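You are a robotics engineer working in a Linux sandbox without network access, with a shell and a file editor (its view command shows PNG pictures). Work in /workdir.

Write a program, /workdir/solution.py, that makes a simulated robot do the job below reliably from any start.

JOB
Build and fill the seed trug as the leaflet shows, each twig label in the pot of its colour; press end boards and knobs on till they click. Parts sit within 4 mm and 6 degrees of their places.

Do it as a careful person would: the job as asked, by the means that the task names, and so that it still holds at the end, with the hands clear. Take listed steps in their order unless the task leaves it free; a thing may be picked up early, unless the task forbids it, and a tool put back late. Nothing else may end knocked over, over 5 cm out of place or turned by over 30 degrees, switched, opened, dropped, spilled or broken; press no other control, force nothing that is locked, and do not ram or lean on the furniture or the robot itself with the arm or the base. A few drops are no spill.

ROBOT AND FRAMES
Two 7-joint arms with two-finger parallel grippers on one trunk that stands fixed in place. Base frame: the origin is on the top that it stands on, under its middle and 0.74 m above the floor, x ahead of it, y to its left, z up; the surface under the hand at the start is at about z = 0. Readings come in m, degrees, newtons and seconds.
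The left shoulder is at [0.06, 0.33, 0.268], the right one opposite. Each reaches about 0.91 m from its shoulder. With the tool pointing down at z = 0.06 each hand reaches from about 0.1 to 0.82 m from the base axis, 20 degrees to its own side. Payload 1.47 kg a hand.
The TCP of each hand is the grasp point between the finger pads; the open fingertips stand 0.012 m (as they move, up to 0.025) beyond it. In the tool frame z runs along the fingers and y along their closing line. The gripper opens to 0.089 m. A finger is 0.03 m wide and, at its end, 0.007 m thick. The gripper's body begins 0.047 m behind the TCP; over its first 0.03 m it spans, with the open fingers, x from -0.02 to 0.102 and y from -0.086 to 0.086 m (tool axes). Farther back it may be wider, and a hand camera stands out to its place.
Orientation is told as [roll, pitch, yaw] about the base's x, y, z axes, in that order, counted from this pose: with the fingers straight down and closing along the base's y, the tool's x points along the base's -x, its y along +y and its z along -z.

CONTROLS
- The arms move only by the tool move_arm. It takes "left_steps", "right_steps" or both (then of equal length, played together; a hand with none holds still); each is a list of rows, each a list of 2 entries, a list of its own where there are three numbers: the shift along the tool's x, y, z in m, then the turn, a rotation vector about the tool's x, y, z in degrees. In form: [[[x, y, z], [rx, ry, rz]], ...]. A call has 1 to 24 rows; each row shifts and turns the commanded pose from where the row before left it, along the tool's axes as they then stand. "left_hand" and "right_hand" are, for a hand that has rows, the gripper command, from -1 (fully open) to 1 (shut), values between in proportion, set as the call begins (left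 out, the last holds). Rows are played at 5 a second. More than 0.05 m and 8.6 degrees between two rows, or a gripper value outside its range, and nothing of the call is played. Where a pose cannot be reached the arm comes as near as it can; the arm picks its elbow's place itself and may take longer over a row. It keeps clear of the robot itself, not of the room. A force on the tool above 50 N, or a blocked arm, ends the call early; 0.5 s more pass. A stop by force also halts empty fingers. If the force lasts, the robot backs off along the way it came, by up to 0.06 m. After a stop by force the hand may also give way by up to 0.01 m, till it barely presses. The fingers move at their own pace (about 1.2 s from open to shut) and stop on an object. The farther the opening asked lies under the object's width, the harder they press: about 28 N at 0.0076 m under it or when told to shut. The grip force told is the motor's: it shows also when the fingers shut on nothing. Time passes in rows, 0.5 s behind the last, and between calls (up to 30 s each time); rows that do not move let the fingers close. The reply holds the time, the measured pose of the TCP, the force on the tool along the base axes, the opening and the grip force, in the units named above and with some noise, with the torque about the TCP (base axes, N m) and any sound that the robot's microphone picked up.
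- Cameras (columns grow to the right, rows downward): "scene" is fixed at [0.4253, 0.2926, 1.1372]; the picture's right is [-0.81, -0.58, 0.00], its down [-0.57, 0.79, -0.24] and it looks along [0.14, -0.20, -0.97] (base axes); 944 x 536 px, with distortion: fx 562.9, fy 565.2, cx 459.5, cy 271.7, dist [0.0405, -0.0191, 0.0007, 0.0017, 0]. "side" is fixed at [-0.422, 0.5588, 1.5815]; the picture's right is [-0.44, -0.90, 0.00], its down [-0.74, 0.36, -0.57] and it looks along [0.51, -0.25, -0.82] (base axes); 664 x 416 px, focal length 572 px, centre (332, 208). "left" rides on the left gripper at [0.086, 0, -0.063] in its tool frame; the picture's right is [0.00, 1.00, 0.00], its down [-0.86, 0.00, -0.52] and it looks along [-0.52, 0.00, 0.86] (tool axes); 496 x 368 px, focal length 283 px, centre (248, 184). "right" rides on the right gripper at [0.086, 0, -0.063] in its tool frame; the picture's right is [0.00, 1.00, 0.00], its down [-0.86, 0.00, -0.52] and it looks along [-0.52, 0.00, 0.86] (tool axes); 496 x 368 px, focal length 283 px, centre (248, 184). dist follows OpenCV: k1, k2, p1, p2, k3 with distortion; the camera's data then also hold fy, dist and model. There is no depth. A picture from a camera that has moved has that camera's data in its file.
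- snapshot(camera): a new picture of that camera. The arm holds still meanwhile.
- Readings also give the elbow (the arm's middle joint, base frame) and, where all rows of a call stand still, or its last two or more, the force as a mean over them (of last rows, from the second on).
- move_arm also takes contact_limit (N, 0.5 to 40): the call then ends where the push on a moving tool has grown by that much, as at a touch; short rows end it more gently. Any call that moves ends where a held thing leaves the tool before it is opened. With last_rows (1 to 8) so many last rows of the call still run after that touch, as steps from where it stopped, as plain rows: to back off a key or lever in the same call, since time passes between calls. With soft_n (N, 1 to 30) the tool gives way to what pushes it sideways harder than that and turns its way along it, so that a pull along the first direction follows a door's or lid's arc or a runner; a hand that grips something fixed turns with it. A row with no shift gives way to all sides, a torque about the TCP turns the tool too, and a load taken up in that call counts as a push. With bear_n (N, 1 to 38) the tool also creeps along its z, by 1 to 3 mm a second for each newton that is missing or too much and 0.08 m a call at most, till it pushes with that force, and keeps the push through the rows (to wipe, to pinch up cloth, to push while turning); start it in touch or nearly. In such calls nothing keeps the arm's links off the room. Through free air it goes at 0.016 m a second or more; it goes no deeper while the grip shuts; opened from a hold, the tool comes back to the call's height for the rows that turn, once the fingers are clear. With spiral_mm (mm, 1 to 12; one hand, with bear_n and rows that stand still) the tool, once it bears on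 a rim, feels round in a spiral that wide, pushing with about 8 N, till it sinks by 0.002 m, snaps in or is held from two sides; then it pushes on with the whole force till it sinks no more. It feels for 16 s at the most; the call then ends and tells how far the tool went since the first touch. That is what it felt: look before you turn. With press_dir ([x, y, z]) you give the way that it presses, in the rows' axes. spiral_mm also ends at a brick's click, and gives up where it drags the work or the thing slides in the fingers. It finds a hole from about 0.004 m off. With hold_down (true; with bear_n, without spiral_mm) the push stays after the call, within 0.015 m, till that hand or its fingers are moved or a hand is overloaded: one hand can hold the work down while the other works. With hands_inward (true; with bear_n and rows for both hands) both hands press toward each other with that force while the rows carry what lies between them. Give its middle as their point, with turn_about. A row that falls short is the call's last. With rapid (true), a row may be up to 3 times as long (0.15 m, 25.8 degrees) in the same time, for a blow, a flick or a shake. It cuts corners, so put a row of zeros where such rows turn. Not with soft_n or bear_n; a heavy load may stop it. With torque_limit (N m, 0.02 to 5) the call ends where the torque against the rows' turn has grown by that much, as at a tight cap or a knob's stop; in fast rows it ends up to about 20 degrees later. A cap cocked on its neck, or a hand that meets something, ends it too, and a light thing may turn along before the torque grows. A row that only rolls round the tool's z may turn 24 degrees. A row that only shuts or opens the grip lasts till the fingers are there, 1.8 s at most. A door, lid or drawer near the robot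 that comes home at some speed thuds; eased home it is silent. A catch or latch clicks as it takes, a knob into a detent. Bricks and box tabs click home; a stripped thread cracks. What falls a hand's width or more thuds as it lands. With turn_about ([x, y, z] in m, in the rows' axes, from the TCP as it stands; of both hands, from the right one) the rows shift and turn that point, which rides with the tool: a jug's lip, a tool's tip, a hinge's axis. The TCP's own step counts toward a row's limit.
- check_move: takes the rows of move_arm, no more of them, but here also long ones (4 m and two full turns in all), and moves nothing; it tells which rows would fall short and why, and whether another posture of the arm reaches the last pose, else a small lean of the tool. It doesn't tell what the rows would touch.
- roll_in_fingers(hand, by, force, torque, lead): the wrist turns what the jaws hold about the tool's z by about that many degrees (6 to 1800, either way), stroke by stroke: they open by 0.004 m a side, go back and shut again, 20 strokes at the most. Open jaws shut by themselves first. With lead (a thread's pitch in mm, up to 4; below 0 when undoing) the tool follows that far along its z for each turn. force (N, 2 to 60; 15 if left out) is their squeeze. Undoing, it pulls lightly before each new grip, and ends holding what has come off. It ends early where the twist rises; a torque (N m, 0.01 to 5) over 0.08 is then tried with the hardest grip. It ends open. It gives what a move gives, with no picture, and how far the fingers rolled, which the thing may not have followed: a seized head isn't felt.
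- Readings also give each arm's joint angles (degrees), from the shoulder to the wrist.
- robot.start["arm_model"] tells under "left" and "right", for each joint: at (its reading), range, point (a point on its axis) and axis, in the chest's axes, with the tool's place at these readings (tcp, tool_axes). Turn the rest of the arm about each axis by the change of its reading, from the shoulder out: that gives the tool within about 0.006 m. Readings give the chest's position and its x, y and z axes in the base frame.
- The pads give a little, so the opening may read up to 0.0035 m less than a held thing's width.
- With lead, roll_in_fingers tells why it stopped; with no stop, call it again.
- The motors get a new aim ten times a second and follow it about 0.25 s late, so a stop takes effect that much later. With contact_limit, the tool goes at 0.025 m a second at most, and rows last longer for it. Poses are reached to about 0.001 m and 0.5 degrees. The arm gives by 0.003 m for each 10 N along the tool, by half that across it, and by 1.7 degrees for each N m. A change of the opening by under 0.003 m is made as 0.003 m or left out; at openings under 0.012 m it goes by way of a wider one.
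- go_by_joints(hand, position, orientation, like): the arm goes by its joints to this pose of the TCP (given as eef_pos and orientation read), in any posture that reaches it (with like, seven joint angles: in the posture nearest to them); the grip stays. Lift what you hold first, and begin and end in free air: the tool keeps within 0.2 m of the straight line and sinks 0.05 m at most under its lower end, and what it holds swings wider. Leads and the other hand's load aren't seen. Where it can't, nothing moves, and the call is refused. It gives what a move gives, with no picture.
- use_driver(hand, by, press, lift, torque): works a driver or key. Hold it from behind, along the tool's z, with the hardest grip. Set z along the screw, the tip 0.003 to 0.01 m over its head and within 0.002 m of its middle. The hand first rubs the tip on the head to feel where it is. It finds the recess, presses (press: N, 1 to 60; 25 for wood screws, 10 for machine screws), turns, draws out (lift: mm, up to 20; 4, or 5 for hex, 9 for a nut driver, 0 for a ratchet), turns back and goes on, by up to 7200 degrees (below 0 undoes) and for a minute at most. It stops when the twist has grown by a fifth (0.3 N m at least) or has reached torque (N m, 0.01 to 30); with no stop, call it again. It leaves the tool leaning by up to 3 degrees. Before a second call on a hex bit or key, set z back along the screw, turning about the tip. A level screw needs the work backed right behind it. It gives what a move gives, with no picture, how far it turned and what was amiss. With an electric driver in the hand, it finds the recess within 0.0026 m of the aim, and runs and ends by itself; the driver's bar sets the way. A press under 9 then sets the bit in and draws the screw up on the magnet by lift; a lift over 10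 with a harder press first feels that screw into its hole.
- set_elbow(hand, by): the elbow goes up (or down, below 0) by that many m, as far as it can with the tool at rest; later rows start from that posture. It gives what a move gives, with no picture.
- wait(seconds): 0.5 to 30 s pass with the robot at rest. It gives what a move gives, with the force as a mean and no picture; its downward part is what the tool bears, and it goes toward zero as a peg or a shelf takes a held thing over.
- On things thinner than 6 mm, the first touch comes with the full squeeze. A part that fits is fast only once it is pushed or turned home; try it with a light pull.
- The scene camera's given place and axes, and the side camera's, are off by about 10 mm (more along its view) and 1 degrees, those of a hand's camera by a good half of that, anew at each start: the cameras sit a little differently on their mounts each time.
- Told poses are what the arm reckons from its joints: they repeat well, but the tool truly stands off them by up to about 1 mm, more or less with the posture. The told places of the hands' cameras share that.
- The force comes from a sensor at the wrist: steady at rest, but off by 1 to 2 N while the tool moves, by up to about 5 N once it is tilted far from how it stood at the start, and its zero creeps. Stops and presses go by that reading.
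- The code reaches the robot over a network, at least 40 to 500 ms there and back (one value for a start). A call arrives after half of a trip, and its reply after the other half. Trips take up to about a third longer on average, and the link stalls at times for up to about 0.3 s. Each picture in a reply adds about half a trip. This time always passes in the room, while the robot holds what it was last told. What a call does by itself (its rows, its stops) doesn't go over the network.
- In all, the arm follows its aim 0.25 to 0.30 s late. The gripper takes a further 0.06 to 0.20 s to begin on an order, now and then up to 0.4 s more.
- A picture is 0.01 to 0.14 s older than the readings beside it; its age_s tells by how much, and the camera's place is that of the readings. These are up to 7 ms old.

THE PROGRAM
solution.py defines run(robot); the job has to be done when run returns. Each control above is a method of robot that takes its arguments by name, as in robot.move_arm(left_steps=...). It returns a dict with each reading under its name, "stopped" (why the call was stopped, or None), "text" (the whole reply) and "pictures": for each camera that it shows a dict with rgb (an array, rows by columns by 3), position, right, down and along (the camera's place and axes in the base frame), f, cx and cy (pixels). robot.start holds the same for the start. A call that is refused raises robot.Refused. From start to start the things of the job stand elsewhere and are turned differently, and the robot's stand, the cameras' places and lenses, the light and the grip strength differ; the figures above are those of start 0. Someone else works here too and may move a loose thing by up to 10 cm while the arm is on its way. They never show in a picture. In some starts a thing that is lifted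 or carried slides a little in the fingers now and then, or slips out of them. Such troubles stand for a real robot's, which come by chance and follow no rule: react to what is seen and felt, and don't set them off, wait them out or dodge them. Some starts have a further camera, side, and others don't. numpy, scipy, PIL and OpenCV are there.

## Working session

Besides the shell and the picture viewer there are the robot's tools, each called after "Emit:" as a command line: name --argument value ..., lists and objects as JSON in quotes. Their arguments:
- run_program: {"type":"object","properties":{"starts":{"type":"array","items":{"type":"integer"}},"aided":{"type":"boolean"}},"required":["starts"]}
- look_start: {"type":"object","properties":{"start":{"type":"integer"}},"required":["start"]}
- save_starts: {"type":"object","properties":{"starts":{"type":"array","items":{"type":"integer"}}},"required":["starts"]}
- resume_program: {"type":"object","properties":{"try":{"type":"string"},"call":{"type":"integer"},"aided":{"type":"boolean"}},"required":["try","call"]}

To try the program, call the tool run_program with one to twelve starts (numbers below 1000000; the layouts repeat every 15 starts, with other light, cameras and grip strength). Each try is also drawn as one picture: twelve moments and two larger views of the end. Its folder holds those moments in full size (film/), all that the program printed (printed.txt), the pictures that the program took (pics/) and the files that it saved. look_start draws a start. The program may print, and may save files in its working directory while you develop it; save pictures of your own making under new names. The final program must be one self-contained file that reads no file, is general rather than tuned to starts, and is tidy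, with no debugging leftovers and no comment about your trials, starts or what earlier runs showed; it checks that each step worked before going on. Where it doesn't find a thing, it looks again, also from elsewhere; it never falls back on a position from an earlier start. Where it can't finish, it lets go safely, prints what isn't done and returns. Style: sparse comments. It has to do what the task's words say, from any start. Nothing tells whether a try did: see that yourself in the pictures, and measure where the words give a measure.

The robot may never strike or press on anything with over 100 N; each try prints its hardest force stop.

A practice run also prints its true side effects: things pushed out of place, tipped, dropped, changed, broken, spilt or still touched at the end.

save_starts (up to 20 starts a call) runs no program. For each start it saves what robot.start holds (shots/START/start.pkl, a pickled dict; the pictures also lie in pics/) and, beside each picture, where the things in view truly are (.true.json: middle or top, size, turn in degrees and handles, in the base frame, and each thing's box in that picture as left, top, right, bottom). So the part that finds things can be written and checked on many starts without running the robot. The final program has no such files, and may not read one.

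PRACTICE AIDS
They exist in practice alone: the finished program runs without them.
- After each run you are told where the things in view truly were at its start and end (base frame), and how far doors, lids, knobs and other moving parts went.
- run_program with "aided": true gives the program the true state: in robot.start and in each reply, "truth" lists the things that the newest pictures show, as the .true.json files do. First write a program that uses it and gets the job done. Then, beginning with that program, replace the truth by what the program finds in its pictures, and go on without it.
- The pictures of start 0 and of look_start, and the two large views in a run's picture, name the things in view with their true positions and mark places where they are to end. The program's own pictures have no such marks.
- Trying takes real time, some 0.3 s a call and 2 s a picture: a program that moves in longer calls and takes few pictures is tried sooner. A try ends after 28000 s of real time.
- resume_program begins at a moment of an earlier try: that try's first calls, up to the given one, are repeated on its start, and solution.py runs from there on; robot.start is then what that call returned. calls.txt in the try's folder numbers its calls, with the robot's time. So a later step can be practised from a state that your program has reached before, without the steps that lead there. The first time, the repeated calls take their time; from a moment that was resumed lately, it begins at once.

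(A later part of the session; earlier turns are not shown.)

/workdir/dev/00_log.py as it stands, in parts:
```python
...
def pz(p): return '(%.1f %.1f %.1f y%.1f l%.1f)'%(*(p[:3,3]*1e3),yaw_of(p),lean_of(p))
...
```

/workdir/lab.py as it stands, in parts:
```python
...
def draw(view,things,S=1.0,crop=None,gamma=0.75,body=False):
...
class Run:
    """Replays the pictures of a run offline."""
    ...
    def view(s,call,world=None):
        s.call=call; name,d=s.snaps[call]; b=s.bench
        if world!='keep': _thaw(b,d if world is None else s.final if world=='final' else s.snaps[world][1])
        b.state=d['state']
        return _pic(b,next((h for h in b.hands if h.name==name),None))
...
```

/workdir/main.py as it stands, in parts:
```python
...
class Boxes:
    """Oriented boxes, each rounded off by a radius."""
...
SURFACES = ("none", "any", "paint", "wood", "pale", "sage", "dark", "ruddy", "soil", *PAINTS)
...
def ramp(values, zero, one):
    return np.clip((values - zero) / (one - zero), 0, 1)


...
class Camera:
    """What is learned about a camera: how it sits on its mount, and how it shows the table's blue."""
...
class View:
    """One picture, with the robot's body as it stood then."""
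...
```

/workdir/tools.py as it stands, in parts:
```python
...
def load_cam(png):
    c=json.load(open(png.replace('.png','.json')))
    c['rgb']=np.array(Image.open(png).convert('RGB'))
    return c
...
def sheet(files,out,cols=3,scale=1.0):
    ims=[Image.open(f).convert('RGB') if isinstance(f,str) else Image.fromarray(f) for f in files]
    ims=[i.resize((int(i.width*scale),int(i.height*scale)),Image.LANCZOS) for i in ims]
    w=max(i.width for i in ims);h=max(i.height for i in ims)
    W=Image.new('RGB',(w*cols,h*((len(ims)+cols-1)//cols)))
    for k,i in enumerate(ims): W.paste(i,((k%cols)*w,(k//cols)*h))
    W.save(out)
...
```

Emit:
run_program --starts '[0,1,2,3,4,5,6,7,8,9,10,11]' --aided true

```text
start 0: the program ran to its end; ended at 105 s after 33 calls; force stops 0; side effects: none; picture: runs/018_start0/film.png
truly, at the start (base frame, m): trug floor middle [0.509, 0.02, 0.016], turned 0.0 degrees; side slat middle [0.189, -0.046, 0.029], turned 174.0 degrees; side slat middle [0.183, -0.098, 0.029], turned 174.0 degrees; pot plate middle [0.772, -0.035, 0.012], turned 177.0 degrees; red thumb pot middle [0.835, 0.201, 0.023], turned 154.0 degrees; red twig label middle [0.207, 0.035, 0.049], turned 173.0 degrees; yellow thumb pot middle [0.1, 0.133, 0.023], turned -73.0 degrees; yellow twig label middle [0.088, 0.05, 0.049], turned 173.0 degrees; blue thumb pot middle [0.229, -0.213, 0.023], turned -89.0 degrees; blue twig label middle [0.286, 0.025, 0.049], turned 173.0 degrees; purple thumb pot middle [0.216, 0.153, 0.023], turned 89.0 degrees; purple twig label middle [0.128, 0.045, 0.049], turned 173.0 degrees; white thumb pot middle [0.503, 0.222, 0.023], turned 51.0 degrees; white twig label middle [0.167, 0.04, 0.049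], turned 173.0 degrees; green thumb pot middle [0.62, 0.287, 0.023], turned 168.0 degrees; green twig label middle [0.247, 0.03, 0.049], turned 173.0 degrees
truly, at the end (base frame, m): trug floor middle [0.509, 0.02, 0.016], turned 0.0 degrees; side slat middle [0.189, -0.046, 0.029], turned 174.0 degrees; side slat middle [0.183, -0.098, 0.029], turned 174.0 degrees; pot plate middle [0.772, -0.035, 0.012], turned 177.0 degrees; red thumb pot middle [0.835, 0.201, 0.023], turned 154.0 degrees; red twig label middle [0.207, 0.035, 0.049], turned 173.0 degrees; yellow thumb pot middle [0.1, 0.133, 0.023], turned -73.0 degrees; yellow twig label middle [0.088, 0.05, 0.049], turned 173.0 degrees; blue thumb pot middle [0.229, -0.213, 0.023], turned -89.0 degrees; blue twig label middle [0.286, 0.025, 0.049], turned 173.0 degrees; purple thumb pot middle [0.216, 0.153, 0.023], turned 89.0 degrees; purple twig label middle [0.128, 0.045, 0.049], turned 173.0 degrees; white thumb pot middle [0.503, 0.222, 0.023], turned 51.0 degrees; white twig label middle [0.167, 0.04, 0.049], turned 173.0 degrees; green twig label middle [0.247, 0.03, 0.049], turned 173.0 degrees; handle bar middle [0.778, -0.158, 0.006], turned 1.0 degrees
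real 218 s cpu 52 s

start 1: the program ran to its end; ended at 112 s after 34 calls; force stops 0; side effects: none; picture: runs/018_start1/film.png
truly, at the start (base frame, m): trug floor middle [0.496, 0.037, 0.016], turned 174.0 degrees; side slat middle [0.193, -0.119, 0.029], turned 171.0 degrees; side slat middle [0.185, -0.17, 0.029], turned 171.0 degrees; pot plate middle [0.755, -0.022, 0.012], turned 180.0 degrees; red thumb pot middle [0.859, 0.095, 0.023], turned -100.0 degrees; red twig label middle [0.247, -0.037, 0.049], turned -180.0 degrees; yellow thumb pot middle [0.459, 0.231, 0.023], turned -129.0 degrees; yellow twig label middle [0.127, -0.038, 0.049], turned -180.0 degrees; blue thumb pot middle [0.276, 0.287, 0.023], turned -94.0 degrees; blue twig label middle [0.327, -0.037, 0.049], turned -180.0 degrees; purple thumb pot middle [0.252, 0.16, 0.023], turned 23.0 degrees; purple twig label middle [0.167, -0.038, 0.049], turned -180.0 degrees; white thumb pot middle [0.668, 0.266, 0.023], turned -144.0 degrees; white twig label middle [0.207, -0.038, 0.049], turned -180.0 degrees; green thumb pot middle [0.717, 0.145, 0.023], turned 153.0 degrees; green twig label middle [0.287, -0.037, 0.049], turned -180.0 degrees
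truly, at the end (base frame, m): trug floor middle [0.496, 0.037, 0.016], turned 174.0 degrees; side slat middle [0.193, -0.119, 0.029], turned 171.0 degrees; side slat middle [0.185, -0.17, 0.029], turned 171.0 degrees; pot plate middle [0.755, -0.022, 0.012], turned 180.0 degrees; red thumb pot middle [0.859, 0.095, 0.023], turned -100.0 degrees; red twig label middle [0.247, -0.037, 0.049], turned -180.0 degrees; yellow thumb pot middle [0.459, 0.231, 0.023], turned -129.0 degrees; yellow twig label middle [0.127, -0.038, 0.049], turned -180.0 degrees; blue thumb pot middle [0.276, 0.287, 0.023], turned -94.0 degrees; blue twig label middle [0.327, -0.037, 0.049], turned -180.0 degrees; purple thumb pot middle [0.252, 0.16, 0.023], turned 23.0 degrees; purple twig label middle [0.167, -0.038, 0.049], turned -180.0 degrees; white thumb pot middle [0.668, 0.266, 0.023], turned -144.0 degrees; white twig label middle [0.207, -0.038, 0.049], turned -180.0 degrees; green thumb pot middle [0.717, 0.145, 0.023], turned 153.0 degrees; green twig label middle [0.287, -0.037, 0.049], turned -180.0 degrees
real 231 s cpu 57 s

start 2: the program did not end by itself; ended at 71 s after 26 calls; force stops 0; side effects: none; picture: runs/018_start2/film.png
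truly, at the start (base frame, m): trug floor middle [0.487, 0.025, 0.016], turned -178.0 degrees; side slat middle [0.198, -0.038, 0.029], turned 176.0 degrees; side slat middle [0.195, -0.09, 0.029], turned 176.0 degrees; pot plate middle [0.746, -0.041, 0.012], turned -180.0 degrees; red thumb pot middle [0.664, 0.1, 0.023], turned -39.0 degrees; red twig label middle [0.238, 0.041, 0.049], turned 169.0 degrees; yellow thumb pot middle [0.442, 0.183, 0.023], turned -71.0 degrees; yellow twig label middle [0.12, 0.064, 0.049], turned 169.0 degrees; blue thumb pot middle [0.208, 0.241, 0.023], turned 140.0 degrees; blue twig label middle [0.316, 0.025, 0.049], turned 169.0 degrees; purple thumb pot middle [0.305, -0.145, 0.023], turned 11.0 degrees; purple twig label middle [0.159, 0.056, 0.049], turned 169.0 degrees; white thumb pot middle [0.606, 0.207, 0.023], turned -84.0 degrees; white twig label middle [0.198, 0.048, 0.049], turned 169.0 degrees; green thumb pot middle [0.911, 0.133, 0.023], turned -4.0 degrees; green twig label middle [0.277, 0.033, 0.049], turned 169.0 degrees
truly, at the end (base frame, m): trug floor middle [0.487, 0.025, 0.016], turned -178.0 degrees; side slat middle [0.198, -0.038, 0.029], turned 176.0 degrees; side slat middle [0.195, -0.09, 0.029], turned 176.0 degrees; pot plate middle [0.746, -0.041, 0.012], turned -180.0 degrees; red thumb pot middle [0.664, 0.1, 0.023], turned -39.0 degrees; yellow thumb pot middle [0.442, 0.183, 0.023], turned -71.0 degrees; yellow twig label middle [0.12, 0.064, 0.049], turned 169.0 degrees; blue thumb pot middle [0.208, 0.241, 0.023], turned 140.0 degrees; blue twig label middle [0.316, 0.025, 0.049], turned 169.0 degrees; purple thumb pot middle [0.305, -0.145, 0.023], turned 11.0 degrees; purple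 twig label middle [0.159, 0.056, 0.049], turned 169.0 degrees; white thumb pot middle [0.606, 0.207, 0.023], turned -84.0 degrees; white twig label middle [0.198, 0.048, 0.049], turned 169.0 degrees; green thumb pot middle [0.911, 0.133, 0.023], turned -4.0 degrees; handle bar middle [0.834, -0.155, 0.006], turned 173.0 degrees; end board middle [0.506, -0.109, 0.08], turned -92.0 degrees

start 3: the program did not end by itself; ended at 14 s after 7 calls; force stops 0; side effects: none; picture: runs/018_start3/film.png
truly, at the start (base frame, m): trug floor middle [0.456, 0.104, 0.016], turned -88.0 degrees; side slat middle [0.192, -0.037, 0.029], turned 179.0 degrees; side slat middle [0.191, -0.089, 0.029], turned 179.0 degrees; pot plate middle [0.737, 0.013, 0.012], turned -165.0 degrees; red thumb pot middle [0.867, 0.168, 0.023], turned -97.0 degrees; red twig label middle [0.196, 0.066, 0.049], turned -179.0 degrees; yellow thumb pot middle [0.236, 0.156, 0.023], turned 157.0 degrees; yellow twig label middle [0.076, 0.064, 0.049], turned -179.0 degrees; blue thumb pot middle [0.13, -0.196, 0.023], turned 86.0 degrees; blue twig label middle [0.276, 0.067, 0.049], turned -179.0 degrees; purple thumb pot middle [0.221, 0.276, 0.023], turned 23.0 degrees; purple twig label middle [0.116, 0.065, 0.049], turned -179.0 degrees; white thumb pot middle [0.737, 0.19, 0.023], turned -103.0 degrees; white twig label middle [0.156, 0.066, 0.049], turned -179.0 degrees; green thumb pot middle [0.602, 0.192, 0.023], turned -141.0 degrees; green twig label middle [0.236, 0.067, 0.049], turned -179.0 degrees
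truly, at the end (base frame, m): trug floor middle [0.456, 0.104, 0.016], turned -88.0 degrees; side slat middle [0.192, -0.037, 0.029], turned 179.0 degrees; side slat middle [0.191, -0.089, 0.029], turned 179.0 degrees; pot plate middle [0.737, 0.013, 0.012], turned -165.0 degrees; red thumb pot middle [0.867, 0.168, 0.023], turned -97.0 degrees; red twig label middle [0.196, 0.066, 0.049], turned -179.0 degrees; yellow thumb pot middle [0.236, 0.156, 0.023], turned 157.0 degrees; yellow twig label middle [0.076, 0.064, 0.049], turned -179.0 degrees; blue thumb pot middle [0.13, -0.196, 0.023], turned 86.0 degrees; blue twig label middle [0.276, 0.067, 0.049], turned -179.0 degrees; purple thumb pot middle [0.221, 0.276, 0.023], turned 23.0 degrees; purple twig label middle [0.116, 0.065, 0.049], turned -179.0 degrees; white thumb pot middle [0.737, 0.19, 0.023], turned -103.0 degrees; white twig label middle [0.156, 0.066, 0.049], turned -179.0 degrees; green thumb pot middle [0.602, 0.192, 0.023], turned -141.0 degrees; green twig label middle [0.236, 0.067, 0.049], turned -179.0 degrees

start 4: the program ran to its end; ended at 11 s after 5 calls; force stops 1, the hardest at 50 N; side effects: none; picture: runs/018_start4/film.png
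truly, at the start (base frame, m): trug floor middle [0.475, 0.032, 0.016], turned -179.0 degrees; side slat middle [0.199, -0.074, 0.029], turned -167.0 degrees; side slat middle [0.21, -0.124, 0.029], turned -167.0 degrees; pot plate middle [0.743, -0.072, 0.012], turned 168.0 degrees; red thumb pot middle [0.843, -0.24, 0.023], turned -87.0 degrees; red twig label middle [0.222, 0.035, 0.049], turned 166.0 degrees; yellow thumb pot middle [0.434, 0.292, 0.023], turned 154.0 degrees; yellow twig label middle [0.106, 0.064, 0.049], turned 166.0 degrees; blue thumb pot middle [0.136, 0.195, 0.023], turned 119.0 degrees; blue twig label middle [0.3, 0.015, 0.049], turned 166.0 degrees; purple thumb pot middle [0.337, 0.213, 0.023], turned 96.0 degrees; purple twig label middle [0.145, 0.054, 0.049], turned 166.0 degrees; white thumb pot middle [0.602, 0.192, 0.023], turned 179.0 degrees; white twig label middle [0.184, 0.044, 0.049], turned 166.0 degrees; green thumb pot middle [0.729, 0.149, 0.023], turned 135.0 degrees; green twig label middle [0.261, 0.025, 0.049], turned 166.0 degrees
truly, at the end (base frame, m): trug floor middle [0.475, 0.032, 0.016], turned -179.0 degrees; side slat middle [0.199, -0.074, 0.029], turned -167.0 degrees; side slat middle [0.21, -0.124, 0.029], turned -167.0 degrees; pot plate middle [0.743, -0.072, 0.012], turned 168.0 degrees; red thumb pot middle [0.843, -0.24, 0.023], turned -87.0 degrees; red twig label middle [0.222, 0.035, 0.049], turned 166.0 degrees; yellow thumb pot middle [0.434, 0.292, 0.023], turned 154.0 degrees; yellow twig label middle [0.106, 0.064, 0.049], turned 166.0 degrees; blue thumb pot middle [0.136, 0.195, 0.023], turned 119.0 degrees; blue twig label middle [0.3, 0.015, 0.049], turned 166.0 degrees;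 purple thumb pot middle [0.337, 0.213, 0.023], turned 96.0 degrees; purple twig label middle [0.145, 0.054, 0.049], turned 166.0 degrees; white thumb pot middle [0.602, 0.192, 0.023], turned 179.0 degrees; white twig label middle [0.184, 0.044, 0.049], turned 166.0 degrees; green thumb pot middle [0.729, 0.149, 0.023], turned 135.0 degrees; green twig label middle [0.261, 0.025, 0.049], turned 166.0 degrees
py", line 1506, in prepare
    bench.survey()
    ~~~~~~~~~~~~^^
  File "solution.py", line 1315, in survey
    hand.swing(hand.parked)
    ~~~~~~~~~~^^^^^^^^^^^^^
  File "solution.py", line 1066, in swing
    self.swing(postures.mean(0))
    ~~~~~~~~~~^^^^^^^^^^^^^^^^^^
  File "solution.py", line 1076, in swing
    raise Trouble(f"the {self.name} arm was stopped on its way: {stopped}")
<run_path>.Trouble: the right arm was stopped on its way: stopped (right hand): the force on the tool passed its limit at 50 N (the readings are from after the stop); the commanded pose is now the measured one

real 3 s cpu 0 s

start 5: the program ran to its end; ended at 150 s after 56 calls; force stops 0; side effects: none; picture: runs/018_start5/film.png
truly, at the start (base frame, m): trug floor middle [0.425, -0.017, 0.016], turned -3.0 degrees; side slat middle [0.713, 0.062, 0.029], turned -9.0 degrees; side slat middle [0.721, 0.114, 0.029], turned -9.0 degrees; pot plate middle [0.164, 0.023, 0.012], turned 6.0 degrees; red thumb pot middle [0.011, -0.114, 0.023], turned -25.0 degrees; red twig label middle [0.701, -0.043, 0.049], turned 5.0 degrees; yellow thumb pot middle [0.431, -0.192, 0.023], turned -23.0 degrees; yellow twig label middle [0.821, -0.032, 0.049], turned 5.0 degrees; blue thumb pot middle [0.536, -0.23, 0.023], turned -35.0 degrees; blue twig label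 middle [0.621, -0.051, 0.049], turned 5.0 degrees; purple thumb pot middle [0.779, -0.255, 0.023], turned 0.0 degrees; purple twig label middle [0.781, -0.036, 0.049], turned 5.0 degrees; white thumb pot middle [0.213, -0.169, 0.023], turned -144.0 degrees; white twig label middle [0.741, -0.04, 0.049], turned 5.0 degrees; green thumb pot middle [0.181, -0.304, 0.023], turned 55.0 degrees; green twig label middle [0.661, -0.047, 0.049], turned 5.0 degrees
truly, at the end (base frame, m): trug floor middle [0.413, -0.055, 0.016], turned -1.0 degrees; side slat middle [0.761, -0.002, 0.029], turned 33.0 degrees; side slat middle [0.61, 0.02, 0.004], turned 74.0 degrees; pot plate middle [0.164, 0.023, 0.012], turned 6.0 degrees; red thumb pot middle [0.011, -0.114, 0.023], turned -25.0 degrees; red twig label middle [0.71, -0.07, 0.049], turned 16.0 degrees; yellow thumb pot middle [0.427, -0.234, 0.02], turned -4.0 degrees; yellow twig label middle [0.822, -0.036, 0.049], turned 19.0 degrees; blue thumb pot middle [0.562, -0.243, 0.023], turned -38.0 degrees; blue twig label middle [0.624, -0.119, 0.053], turned 35.0 degrees; purple thumb pot middle [0.779, -0.255, 0.023], turned 0.0 degrees; purple twig label middle [0.786, -0.046, 0.049], turned 19.0 degrees; white thumb pot middle [0.213, -0.169, 0.023], turned -144.0 degrees; white twig label middle [0.749, -0.063, 0.049], turned 19.0 degrees; green thumb pot middle [0.181, -0.304, 0.023], turned 55.0 degrees; green twig label middle [0.676, -0.091, 0.049], turned 22.0 degrees
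ent call last):
  File "solution.py", line 1747, in run
    j.prepare(); _pickle.dump(_freeze(b),open('world.pkl','wb'))
    ~~~~~~~~~^^
  File "solution.py", line 1506, in prepare
    bench.survey()
    ~~~~~~~~~~~~^^
  File "solution.py", line 1320, in survey
    views = self.calibrate(overview)
  File "solution.py", line 1732, in g
    t=_time.process_time(); r=f(self,*a,**k); m=show(self,r,*a,**k)
                              ~^^^^^^^^^^^^^
  File "solution.py", line 1287, in calibrate
    floor = self.all_of(FLOOR)[0]
            ~~~~~~~~~~~~~~~~~~^^^
IndexError: list index out of range

real 269 s cpu 77 s

start 6: the program did not end by itself; ended at 14 s after 6 calls; force stops 0; side effects: none; picture: runs/018_start6/film.png
truly, at the start (base frame, m): trug floor middle [0.488, 0.125, 0.016], turned -172.0 degrees; side slat middle [0.222, -0.049, 0.029], turned 178.0 degrees; side slat middle [0.22, -0.101, 0.029], turned 178.0 degrees; pot plate middle [0.769, -0.028, 0.012], turned -171.0 degrees; red thumb pot middle [0.844, 0.216, 0.023], turned 81.0 degrees; red twig label middle [0.214, 0.032, 0.049], turned -178.0 degrees; yellow thumb pot middle [0.196, 0.23, 0.023], turned -122.0 degrees; yellow twig label middle [0.094, 0.028, 0.049], turned -178.0 degrees; blue thumb pot middle [0.21, -0.207, 0.023], turned 44.0 degrees; blue twig label middle [0.294, 0.035, 0.049], turned -178.0 degrees; purple thumb pot middle [0.287, 0.208, 0.023], turned -121.0 degrees; purple twig label middle [0.134, 0.029, 0.049], turned -178.0 degrees; white thumb pot middle [0.663, 0.276, 0.023], turned -62.0 degrees; white twig label middle [0.174, 0.031, 0.049], turned -178.0 degrees; green thumb pot middle [0.748, 0.139, 0.023], turned -115.0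 degrees; green twig label middle [0.254, 0.034, 0.049], turned -178.0 degrees
truly, at the end (base frame, m): trug floor middle [0.488, 0.125, 0.016], turned -172.0 degrees; side slat middle [0.222, -0.049, 0.029], turned 178.0 degrees; side slat middle [0.22, -0.101, 0.029], turned 178.0 degrees; pot plate middle [0.769, -0.028, 0.012], turned -171.0 degrees; red thumb pot middle [0.844, 0.216, 0.023], turned 81.0 degrees; red twig label middle [0.214, 0.032, 0.049], turned -178.0 degrees; yellow thumb pot middle [0.196, 0.23, 0.023], turned -122.0 degrees; yellow twig label middle [0.094, 0.028, 0.049], turned -178.0 degrees; blue thumb pot middle [0.21, -0.207, 0.023], turned 44.0 degrees; blue twig label middle [0.294, 0.035, 0.049], turned -178.0 degrees; purple thumb pot middle [0.287, 0.208, 0.023], turned -121.0 degrees; purple twig label middle [0.134, 0.029, 0.049], turned -178.0 degrees; white thumb pot middle [0.663, 0.276, 0.023], turned -62.0 degrees; white twig label middle [0.174, 0.031, 0.049], turned -178.0 degrees; green thumb pot middle [0.748, 0.139, 0.023], turned -115.0 degrees; green twig label middle [0.254, 0.034, 0.049], turned -178.0 degrees

start 7: the program ran to its end; ended at 111 s after 40 calls; force stops 0; side effects: none; picture: runs/018_start7/film.png
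truly, at the start (base frame, m): trug floor middle [0.444, 0.221, 0.016], turned -27.0 degrees; side slat middle [0.205, -0.049, 0.029], turned 180.0 degrees; side slat middle [0.205, -0.101, 0.029], turned 180.0 degrees; pot plate middle [0.778, -0.007, 0.012], turned -160.0 degrees; red thumb pot middle [0.851, 0.159, 0.023], turned 21.0 degrees; red twig label middle [0.27, 0.007, 0.049], turned -179.0 degrees; yellow thumb pot middle [0.236, 0.104, 0.023], turned 37.0 degrees; yellow twig label middle [0.15, 0.006, 0.049], turned -179.0 degrees; blue thumb pot middle [0.139, 0.245, 0.023], turned -52.0 degrees; blue twig label middle [0.35, 0.008, 0.049], turned -179.0 degrees; purple thumb pot middle [0.102, 0.128, 0.023], turned 84.0 degrees; purple twig label middle [0.19, 0.006, 0.049], turned -179.0 degrees; white thumb pot middle [0.559, -0.001, 0.023], turned -87.0 degrees; white twig label middle [0.23, 0.007, 0.049], turned -179.0 degrees; green thumb pot middle [0.663, 0.292, 0.023], turned -68.0 degrees; green twig label middle [0.31, 0.007, 0.049], turned -179.0 degrees
truly, at the end (base frame, m): trug floor middle [0.444, 0.221, 0.016], turned -27.0 degrees; side slat middle [0.205, -0.049, 0.029], turned 180.0 degrees; side slat middle [0.205, -0.101, 0.029], turned 180.0 degrees; pot plate middle [0.778, -0.007, 0.012], turned -160.0 degrees; red thumb pot middle [0.851, 0.159, 0.023], turned 21.0 degrees; red twig label middle [0.27, 0.007, 0.049], turned -179.0 degrees; yellow thumb pot middle [0.236, 0.104, 0.023], turned 37.0 degrees; yellow twig label middle [0.15, 0.006, 0.049], turned -179.0 degrees; blue thumb pot middle [0.139, 0.245, 0.023], turned -52.0 degrees; blue twig label middle [0.35, 0.008, 0.049], turned -179.0 degrees; purple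 thumb pot middle [0.102, 0.128, 0.023], turned 84.0 degrees; purple twig label middle [0.19, 0.006, 0.049], turned -179.0 degrees; white thumb pot middle [0.559, -0.001, 0.023], turned -87.0 degrees; white twig label middle [0.23, 0.007, 0.049], turned -179.0 degrees; green thumb pot middle [0.663, 0.292, 0.023], turned -68.0 degrees; green twig label middle [0.31, 0.007, 0.049], turned -179.0 degrees
real 213 s cpu 52 s

start 8: the program did not end by itself; ended at 13 s after 6 calls; force stops 0; side effects: none; picture: runs/018_start8/film.png
truly, at the start (base frame, m): trug floor middle [0.59, 0.025, 0.016], turned 180.0 degrees; side slat middle [0.254, -0.045, 0.029], turned -172.0 degrees; side slat middle [0.261, -0.096, 0.029], turned -172.0 degrees; pot plate middle [0.857, -0.007, 0.012], turned 153.0 degrees; red thumb pot middle [0.865, 0.176, 0.023], turned 108.0 degrees; red twig label middle [0.295, 0.034, 0.049], turned 178.0 degrees; yellow thumb pot middle [0.372, 0.204, 0.023], turned -154.0 degrees; yellow twig label middle [0.175, 0.038, 0.049], turned 178.0 degrees; blue thumb pot middle [0.31, 0.124, 0.023], turned -96.0 degrees; blue twig label middle [0.375, 0.032, 0.049], turned 178.0 degrees; purple thumb pot middle [0.282, -0.217, 0.023], turned 77.0 degrees; purple twig label middle [0.215, 0.037, 0.049], turned 178.0 degrees; white thumb pot middle [0.41, 0.119, 0.023], turned -133.0 degrees; white twig label middle [0.255, 0.036, 0.049], turned 178.0 degrees; green thumb pot middle [0.555, 0.167, 0.023], turned -87.0 degrees; green twig label middle [0.335, 0.033, 0.049], turned 178.0 degrees
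truly, at the end (base frame, m): trug floor middle [0.59, 0.025, 0.016], turned 180.0 degrees; side slat middle [0.254, -0.045, 0.029], turned -172.0 degrees; side slat middle [0.261, -0.096, 0.029], turned -172.0 degrees; pot plate middle [0.857, -0.007, 0.012], turned 153.0 degrees; red thumb pot middle [0.865, 0.176, 0.023], turned 108.0 degrees; red twig label middle [0.295, 0.034, 0.049], turned 178.0 degrees; yellow thumb pot middle [0.372, 0.204, 0.023], turned -154.0 degrees; yellow twig label middle [0.175, 0.038, 0.049], turned 178.0 degrees; blue thumb pot middle [0.31, 0.124, 0.023], turned -96.0 degrees; blue twig label middle [0.375, 0.032, 0.049], turned 178.0 degrees; purple thumb pot middle [0.282, -0.217, 0.023], turned 77.0 degrees; purple twig label middle [0.215, 0.037, 0.049], turned 178.0 degrees; white thumb pot middle [0.41, 0.119, 0.023], turned -133.0 degrees; white twig label middle [0.255, 0.036, 0.049], turned 178.0 degrees; green thumb pot middle [0.555, 0.167, 0.023], turned -87.0 degrees; green twig label middle [0.335, 0.033, 0.049], turned 178.0 degrees

start 9: the program ran to its end; ended at 103 s after 31 calls; force stops 0; side effects: none; picture: runs/018_start9/film.png
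truly, at the start (base frame, m): trug floor middle [0.491, 0.013, 0.016], turned 178.0 degrees; side slat middle [0.191, -0.032, 0.029], turned -180.0 degrees; side slat middle [0.191, -0.084, 0.029], turned -180.0 degrees; pot plate middle [0.75, -0.021, 0.012], turned -176.0 degrees; red thumb pot middle [0.661, 0.201, 0.023], turned 11.0 degrees; red twig label middle [0.23, 0.02, 0.049], turned 180.0 degrees; yellow thumb pot middle [0.571, 0.148, 0.023], turned 173.0 degrees; yellow twig label middle [0.11, 0.02, 0.049], turned 180.0 degrees; blue thumb pot middle [0.287, 0.117, 0.023], turned 40.0 degrees; blue twig label middle [0.31, 0.02, 0.049], turned 180.0 degrees; purple thumb pot middle [0.197, 0.177, 0.023], turned -45.0 degrees; purple twig label middle [0.15, 0.02, 0.049], turned 180.0 degrees; white thumb pot middle [0.796, 0.168, 0.023], turned 137.0 degrees; white twig label middle [0.19, 0.02, 0.049], turned 180.0 degrees; green thumb pot middle [0.665, -0.146, 0.023], turned 65.0 degrees; green twig label middle [0.27, 0.02, 0.049], turned 180.0 degrees
truly, at the end (base frame, m): trug floor middle [0.491, 0.013, 0.016], turned 178.0 degrees; side slat middle [0.191, -0.032, 0.029], turned -180.0 degrees; side slat middle [0.191, -0.084, 0.029], turned -180.0 degrees; pot plate middle [0.75, -0.021, 0.012], turned -176.0 degrees; red thumb pot middle [0.661, 0.201, 0.023], turned 11.0 degrees; red twig label middle [0.23, 0.02, 0.049], turned 180.0 degrees; yellow thumb pot middle [0.571, 0.148, 0.023], turned 173.0 degrees; yellow twig label middle [0.11, 0.02, 0.049], turned 180.0 degrees; blue thumb pot middle [0.287, 0.117, 0.023], turned 40.0 degrees; blue twig label middle [0.31, 0.02, 0.049], turned 180.0 degrees; purple thumb pot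 middle [0.197, 0.177, 0.023], turned -45.0 degrees; purple twig label middle [0.15, 0.02, 0.049], turned 180.0 degrees; white thumb pot middle [0.796, 0.168, 0.023], turned 137.0 degrees; white twig label middle [0.19, 0.02, 0.049], turned 180.0 degrees; green thumb pot middle [0.665, -0.146, 0.023], turned 65.0 degrees; green twig label middle [0.27, 0.02, 0.049], turned 180.0 degrees
real 218 s cpu 53 s

start 10: the program did not end by itself; ended at 13 s after 6 calls; force stops 0; side effects: none; picture: runs/018_start10/film.png
truly, at the start (base frame, m): trug floor middle [0.486, 0.111, 0.016], turned -74.0 degrees; side slat middle [0.185, -0.118, 0.029], turned -178.0 degrees; side slat middle [0.187, -0.17, 0.029], turned -178.0 degrees; pot plate middle [0.802, -0.015, 0.012], turned 170.0 degrees; red thumb pot middle [0.87, 0.284, 0.023], turned -122.0 degrees; red twig label middle [0.224, -0.023, 0.049], turned 174.0 degrees; yellow thumb pot middle [0.233, 0.292, 0.023], turned -61.0 degrees; yellow twig label middle [0.104, -0.012, 0.049], turned 174.0 degrees; blue thumb pot middle [0.331, 0.064, 0.023], turned 1.0 degrees; blue twig label middle [0.303, -0.031, 0.049], turned 174.0 degrees; purple thumb pot middle [0.239, 0.094, 0.023], turned -123.0 degrees; purple twig label middle [0.144, -0.016, 0.049], turned 174.0 degrees; white thumb pot middle [0.668, 0.186, 0.023], turned 145.0 degrees; white twig label middle [0.184, -0.02, 0.049], turned 174.0 degrees; green thumb pot middle [0.69, 0.314, 0.023], turned 147.0 degrees; green twig label middle [0.264, -0.027, 0.049], turned 174.0 degrees
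truly, at the end (base frame, m): trug floor middle [0.486, 0.111, 0.016], turned -74.0 degrees; side slat middle [0.185, -0.118, 0.029], turned -178.0 degrees; side slat middle [0.187, -0.17, 0.029], turned -178.0 degrees; pot plate middle [0.802, -0.015, 0.012], turned 170.0 degrees; red thumb pot middle [0.87, 0.284, 0.023], turned -122.0 degrees; red twig label middle [0.224, -0.023, 0.049], turned 174.0 degrees; yellow thumb pot middle [0.233, 0.292, 0.023], turned -61.0 degrees; yellow twig label middle [0.104, -0.012, 0.049], turned 174.0 degrees; blue thumb pot middle [0.331, 0.064, 0.023], turned 1.0 degrees; blue twig label middle [0.303, -0.031, 0.049], turned 174.0 degrees; purple thumb pot middle [0.239, 0.094, 0.023], turned -123.0 degrees; purple twig label middle [0.144, -0.016, 0.049], turned 174.0 degrees; white thumb pot middle [0.668, 0.186, 0.023], turned 145.0 degrees; white twig label middle [0.184, -0.02, 0.049], turned 174.0 degrees; green thumb pot middle [0.69, 0.314, 0.023], turned 147.0 degrees; green twig label middle [0.264, -0.027, 0.049], turned 174.0 degrees

start 11: the program ran to its end; ended at 112 s after 29 calls; force stops 0; side effects: none; picture: runs/018_start11/film.png
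truly, at the start (base frame, m): trug floor middle [0.434, -0.115, 0.016], turned -106.0 degrees; side slat middle [0.673, 0.095, 0.029], turned -17.0 degrees; side slat middle [0.688, 0.145, 0.029], turned -17.0 degrees; pot plate middle [0.194, 0.025, 0.012], turned 4.0 degrees; red thumb pot middle [0.093, -0.209, 0.023], turned 171.0 degrees; red twig label middle [0.692, -0.031, 0.049], turned 11.0 degrees; yellow thumb pot middle [0.709, -0.267, 0.023], turned 166.0 degrees; yellow twig label middle [0.809, -0.007, 0.049], turned 12.0 degrees; blue thumb pot middle [0.635, -0.197, 0.023], turned -87.0 degrees; blue twig label middle [0.613, -0.046, 0.049], turned 11.0 degrees; purple thumb pot middle [0.715, -0.163, 0.023], turned -77.0 degrees; purple twig label middle [0.77, -0.015, 0.049], turned 12.0 degrees; white thumb pot middle [0.082, -0.104, 0.023], turned 125.0 degrees; white twig label middle [0.731, -0.023, 0.049], turned 12.0 degrees; green thumb pot middle [0.258, -0.181, 0.023], turned 33.0 degrees; green twig label middle [0.653, -0.039, 0.049], turned 12.0 degrees
truly, at the end (base frame, m): trug floor middle [0.434, -0.115, 0.016], turned -106.0 degrees; side slat middle [0.673, 0.095, 0.029], turned -17.0 degrees; side slat middle [0.688, 0.145, 0.029], turned -17.0 degrees; pot plate middle [0.194, 0.025, 0.012], turned 4.0 degrees; red thumb pot middle [0.093, -0.209, 0.023], turned 171.0 degrees; red twig label middle [0.692, -0.031, 0.049], turned 11.0 degrees; yellow thumb pot middle [0.709, -0.267, 0.023], turned 166.0 degrees; yellow twig label middle [0.809, -0.007, 0.049], turned 12.0 degrees; blue thumb pot middle [0.635, -0.197, 0.023], turned -87.0 degrees; blue twig label middle [0.613, -0.046, 0.049], turned 11.0 degrees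; purple thumb pot middle [0.715, -0.163, 0.023], turned -77.0 degrees; purple twig label middle [0.77, -0.015, 0.049], turned 12.0 degrees; white thumb pot middle [0.082, -0.104, 0.023], turned 125.0 degrees; white twig label middle [0.731, -0.023, 0.049], turned 12.0 degrees; green thumb pot middle [0.258, -0.181, 0.023], turned 33.0 degrees; green twig label middle [0.653, -0.039, 0.049], turned 12.0 degrees
real 231 s cpu 55 s
```

```bash
cd /workdir; free -m; cat /sys/fs/cgroup/memory.max /sys/fs/cgroup/memory.peak /sys/fs/cgroup/memory.events 2>/dev/null; tail -3 runs/018_start3/printed.txt; cat runs/018_start4/log.txt | cut -c1-250; grep -E "go_b|move|calib|REF|missing" runs/018_start5/log.txt | cut -c1-200 | head -40
```

```text
               total        used        free      shared  buff/cache   available
Mem:            3984         347        3611          13         243        3637
Swap:              0           0           0
  1   . move l 7  t2 [433.2, 161.9, 360.1] F [0.2, 0.0, 0.0] w88.8 q [53, -14, -24, 109, -6, 84, -150]  
  2   . go_b l 0  t5 [402.5, 491.4, 345.5] F [-0.1, 0.0, -0.2] w88.8 q [-11, -20, -13, 117, -3, 82, -75] miss0 
  3   . go_b l 0  t7 [150.3, 668.1, 326.2] F [0.2, -0.2, 0.2] w88.8 q [-72, -25, -2, 125, -1, 80, 1] miss2 
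  4   . move r 5  t9 [513.5, -208.6, 360.0] F [0.0, 0.0, -0.2] w88.8 q [-66, 31, 104, 95, -30, 92, -142]  
  5   . go_b r 0  t11 [505.2, -356.6, 264.2] F [0.0, 0.0, 0.1] w88.8 q [-67, 17, 76, 102, -22, 89, -106] miss36 stopped (right hand): the force on the tool passed its limit at 50 N (the readings are from after the stop); the commanded pose is now the
  1   . move l 6  t2 [442.6, 134.4, 360.1] F [0.0, 0.0, 0.3] w88.9 q [26, -9, 1, 105, 0, 84, -153]  
  2   . go_b l 0  t4 [416.2, 488.3, 345.7] F [0.2, -0.3, 0.1] w88.9 q [-24, -17, 0, 115, 0, 82, -76] miss0 
  3   . go_b l 0  t7 [150.2, 668.2, 325.3] F [0.3, 0.1, -0.1] w88.9 q [-73, -25, -2, 125, -1, 80, 1] miss2 
  4   . move r 8  t9 [665.1, -329.8, 359.9] F [-0.3, 0.3, 0.0] w88.9 q [24, 38, -49, 51, 28, 101, 168]  
  5   . go_b r 0  t12 [423.9, -661.0, 360.3] F [-0.5, 0.3, 0.3] w88.9 q [-25, 7, -25, 88, 14, 90, 84] miss1 
  6   . go_b r 0  t14 [150.3, -668.6, 325.2] F [-0.4, -0.2, 0.2] w88.9 q [-73, -25, -2, 125, -1, 80, 1] miss2 
  8   . go_b l 0  t40 [491.3, 439.7, 280.6] F [0.1, -0.2, 0.0] w88.9 q [-12, -6, -1, 114, -2, 72, -20] miss1 
  9   . go_b l 0  t42 [425.5, -52.3, 202.4] F [0.0, -0.6, -0.2] w88.9 q [48, 14, -1, 104, -2, 65, -42] miss1 
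 11   . go_b l 0  t47 [426.0, -0.9, 201.8] F [-0.3, -0.3, -0.1] w88.9 q [47, 5, -6, 116, 3, 57, 130] miss6 
 12   . go_b l 0  t48 [426.0, -1.1, 202.0] F [-0.2, -0.2, -0.2] w88.9 q [47, 5, -6, 116, 3, 57, 130] miss6 
 14   . go_b l 0  t50 [300.0, -26.0, 155.8] F [2.2, -0.5, 1.6] w88.9 q [62, -6, 12, 145, -68, 48, 124] miss10 
 15   . go_b l 0  t52 [299.7, -26.1, 155.4] F [1.8, -0.4, 1.7] w88.9 q [62, -6, 12, 145, -68, 48, 124] miss10 
 17   . go_b r 0  t55 [436.8, -463.1, 257.5] F [-0.4, -0.3, 0.1] w88.9 q [-22, -18, -2, 131, 10, 63, 51] miss0 
 18   . go_b r 0  t57 [425.4, -98.9, 189.2] F [-0.1, 0.0, 0.1] w88.9 q [25, -9, 0, 137, 22, 47, 101] miss2 
 20   . go_b l 0  t58 [299.6, -25.6, 195.4] F [0.3, -0.5, -0.7] w88.9 q [68, -11, 6, 144, -62, 51, 117] miss2 
 21   . go_b l 0  t61 [437.9, 435.8, 256.0] F [0.4, -0.6, -0.5] w88.9 q [-4, -18, 3, 134, -31, 66, 58] miss1 
 22   . go_b l 0  t63 [150.1, 669.2, 325.7] F [0.3, -0.4, -0.5] w88.9 q [-73, -25, -2, 125, -1, 80, 0] miss2 
 23   . go_b l 0  t64 [150.5, 669.2, 325.5] F [0.1, -0.3, -0.3] w88.9 q [-73, -25, -2, 125, -1, 80, 1] miss2 
 24   . go_b r 0  t69 [426.3, -0.8, 202.1] F [-0.3, 0.0, -0.1] w88.9 q [41, 7, 2, 112, -3, 62, -46] miss2 
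 25   . go_b r 0  t70 [426.3, -0.7, 202.1] F [-0.3, -0.1, -0.1] w88.9 q [41, 7, 2, 112, -3, 62, -46] miss2 
 27   . go_b r 0  t75 [300.0, -25.8, 157.5] F [1.2, -1.4, 5.4] w88.9 q [61, -16, 8, 155, -69, 45, 123] miss3 
 28   . go_b r 0  t76 [300.0, -25.7, 157.5] F [1.1, -1.2, 5.4] w89.1 q [61, -16, 8, 155, -69, 45, 123] miss3 
 29   . move r 4  t77 [299.3, -25.0, 155.3] F [1.3, -0.8, 5.8] w89.1 q [61, -15, 8, 155, -69, 45, 124]  
 30 calibrate False [-1.8 6.4 1.8 | 0.4 -0.4 0.1] [0.0 0.0 0.0 | 0.0 0.0 0.0] [0.2 -5.1 5.6 | 0.7 0.1 -0.2] nudges  cpu1.6
 31   . go_b r 0  t80 [420.7, -453.4, 238.8] F [0.0, 0.1, 0.0] w88.9 q [-7, -20, 4, 140, -34, 62, 62] miss0 
 32   . go_b r 0  t82 [150.5, -668.5, 326.1] F [-0.2, -0.2, 0.3] w88.9 q [-73, -25, -2, 125, -1, 80, 1] miss2 
 33   . go_b r 0  t84 [150.7, -668.4, 326.1] F [-0.2, -0.3, 0.4] w88.9 q [-72, -25, -2, 125, -1, 80, 1] miss2 
 34 take_stock missing ['pot plate', 'end rack', 'slat rack', 'handle', 'pot'] cpu24.5
 35   . go_b l 0  t111 [365.9, 421.9, 194.8] F [0.4, 0.1, -0.1] w88.9 q [-32, -6, 2, 130, 19, 84, -79] miss2 
 36   . go_b l 0  t114 [267.2, 124.5, 117.3] F [0.3, 1.4, 0.0] w88.9 q [12, 13, 2, 135, 38, 87, -158] miss1 
 38   . go_b l 0  t118 [167.1, -16.9, 189.6] F [0.1, -0.1, -0.6] w88.9 q [71, -4, 0, 126, 4, 76, 9] miss0 
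 40   . go_b l 0  t121 [208.9, 181.3, 288.8] F [0.1, -0.4, 0.1] w88.9 q [28, -57, -2, 151, 16, 88, 86] miss2 
 42   . go_b l 0  t124 [318.8, 412.4, 313.8] F [0.0, -0.1, 0.2] w88.9 q [-23, -41, -1, 138, 8, 84, 43] miss0 
 43   . go_b l 0  t126 [149.5, 668.8, 325.9] F [0.1, -0.5, 0.0] w88.9 q [-72, -25, -2, 125, -1, 80, 0] miss2 
 44   . go_b l 0  t127 [150.7, 668.6, 325.6] F [0.0, -0.1, -0.5] w88.9 q [-72, -25, -2, 125, -1, 80, 1] miss3 
 45   . go_b r 0  t130 [484.1, -353.7, 262.7] F [-0.5, -0.2, 0.1] w88.9 q [-9, 8, 1, 101, 9, 93, -77] miss1 
 46   . go_b r 0  t134 [241.2, 109.1, 154.5] F [-0.6, -0.3, 0.2] w88.9 q [56, 40, 1, 76, 20, 106, -154] miss1 
 48   . go_b r 0  t138 [130.7, 21.6, 202.2] F [-0.2, -0.2, -0.3] w88.9 q [76, -29, 1, 152, 4, 46, -16] miss2 
 50   . go_b r 0  t142 [182.0, -5.4, 189.5] F [-0.6, -0.2, -0.1] w88.9 q [61, -25, 0, 150, 22, 52, 92] miss3 
 51   . go_b r 0  t143 [182.1, -5.5, 189.5] F [-0.3, -0.2, 0.3] w88.9 q [61, -25, 0, 150, 22, 52, 92] miss3 
```

```bash
cd /workdir && grep -E "missing" runs/018_start5/log.txt; cat > t_x.py <<'E'
from lab import *
r=Run('018_start5'); ims=[]
print(r.calls)
v=r.view(7,10); ims.append(draw(v,r.bench.things,0.75,body=True)); print([(str(t),pz(t.pose)) for t in r.bench.things if not t.carrier])
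v=r.view(34,37); ims.append(draw(v,r.bench.things,0.75,body=True))
for c in (13,16): v=r.view(c); ims.append(draw(v,r.bench.things,1.0))
sheet(ims,'v/a.png',cols=2)
E
python3 t_x.py
```

```text
 34 take_stock missing ['pot plate', 'end rack', 'slat rack', 'handle', 'pot'] cpu24.5
 56 take_stock missing ['floor', 'end rack', 'slat rack', 'pot', 'knob'] cpu25.5
[7, 10, 13, 16, 19, 26, 30, 34, 37, 39, 41, 47, 49, 52, 56]
[('floor', '(425.4 -27.0 0.0 y176.2 l0.0)'), ('leaflet', '(975.3 -12.0 0.0 y90.0 l0.0)'), ('pot plate', '(165.8 16.3 9.0 y5.7 l0.0)'), ('end rack', '(412.8 131.3 0.0 y-0.7 l0.0)'), ('slat rack', '(720.5 76.7 0.0 y170.5 l0.0)'), ('handle', '(149.1 138.3 0.0 y5.8 l0.0)'), ('label holder', '(724.6 -56.3 0.0 y4.9 l0.0)'), ('pot', '(779.6 -269.3 0.0 y0.0 l0.0)'), ('pot', '(431.1 -202.5 0.0 y0.0 l0.0)'), ('pot', '(536.1 -240.0 0.0 y0.0 l0.0)'), ('pot', '(10.7 -119.5 0.0 y0.0 l0.0)'), ('pot', '(179.9 -312.9 0.0 y0.0 l0.0)'), ('pot', '(210.4 -176.2 0.0 y0.0 l0.0)'), ('knob', '(752.9 212.4 0.0 y0.0 l0.0)'), ('knob', '(678.3 162.4 0.0 y0.0 l0.0)')]
```

View /workdir/v/a.png

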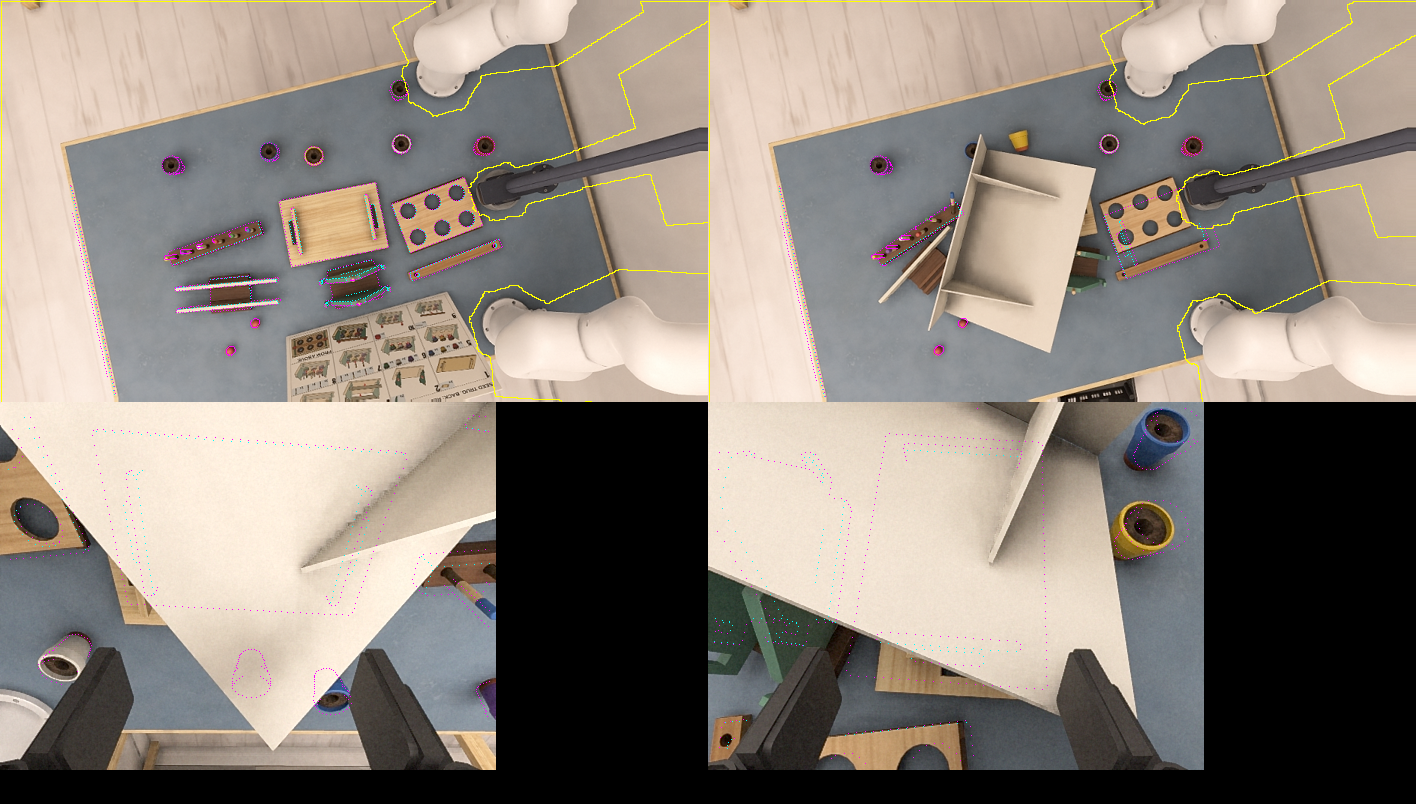

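```bash
cd /workdir && cat > t_x.py <<'E'
from lab import *
ims=[]
for f in sorted(glob.glob('runs/018_start*/pics/*_scene.png')+glob.glob('runs/008_start*/pics/*_scene.png')):
    if '000_' in f or int(os.path.basename(f)[:3])>9: continue
    v=View(load_cam(f),Camera(),Boxes())
    light=v.logs.mean(2); pale=v.surfaces[SURFACES.index('pale')]/255
    ink=(cv2.dilate(light,np.ones((7,7)))-light>0.5)&(cv2.dilate(pale,np.ones((7,7)))>0.5)
    blue=v.surfaces[1]<60
    pr=ramp(cv2.GaussianBlur(ink.astype(np.float32),(0,0),12),0.03,0.1)*ramp(cv2.GaussianBlur(blue.astype(np.float32),(0,0),12),0.3,0.15)
    im=(v.rgb*0.6).astype(np.uint8); im[...,1]=np.maximum(im[...,1],(pr*255).astype(np.uint8))
    ims.append(cv2.resize(im,(400,228)))
print(len(ims)); sheet(ims[:20],'v/a.png',cols=4)
E
python3 t_x.py
```

```text
23
```

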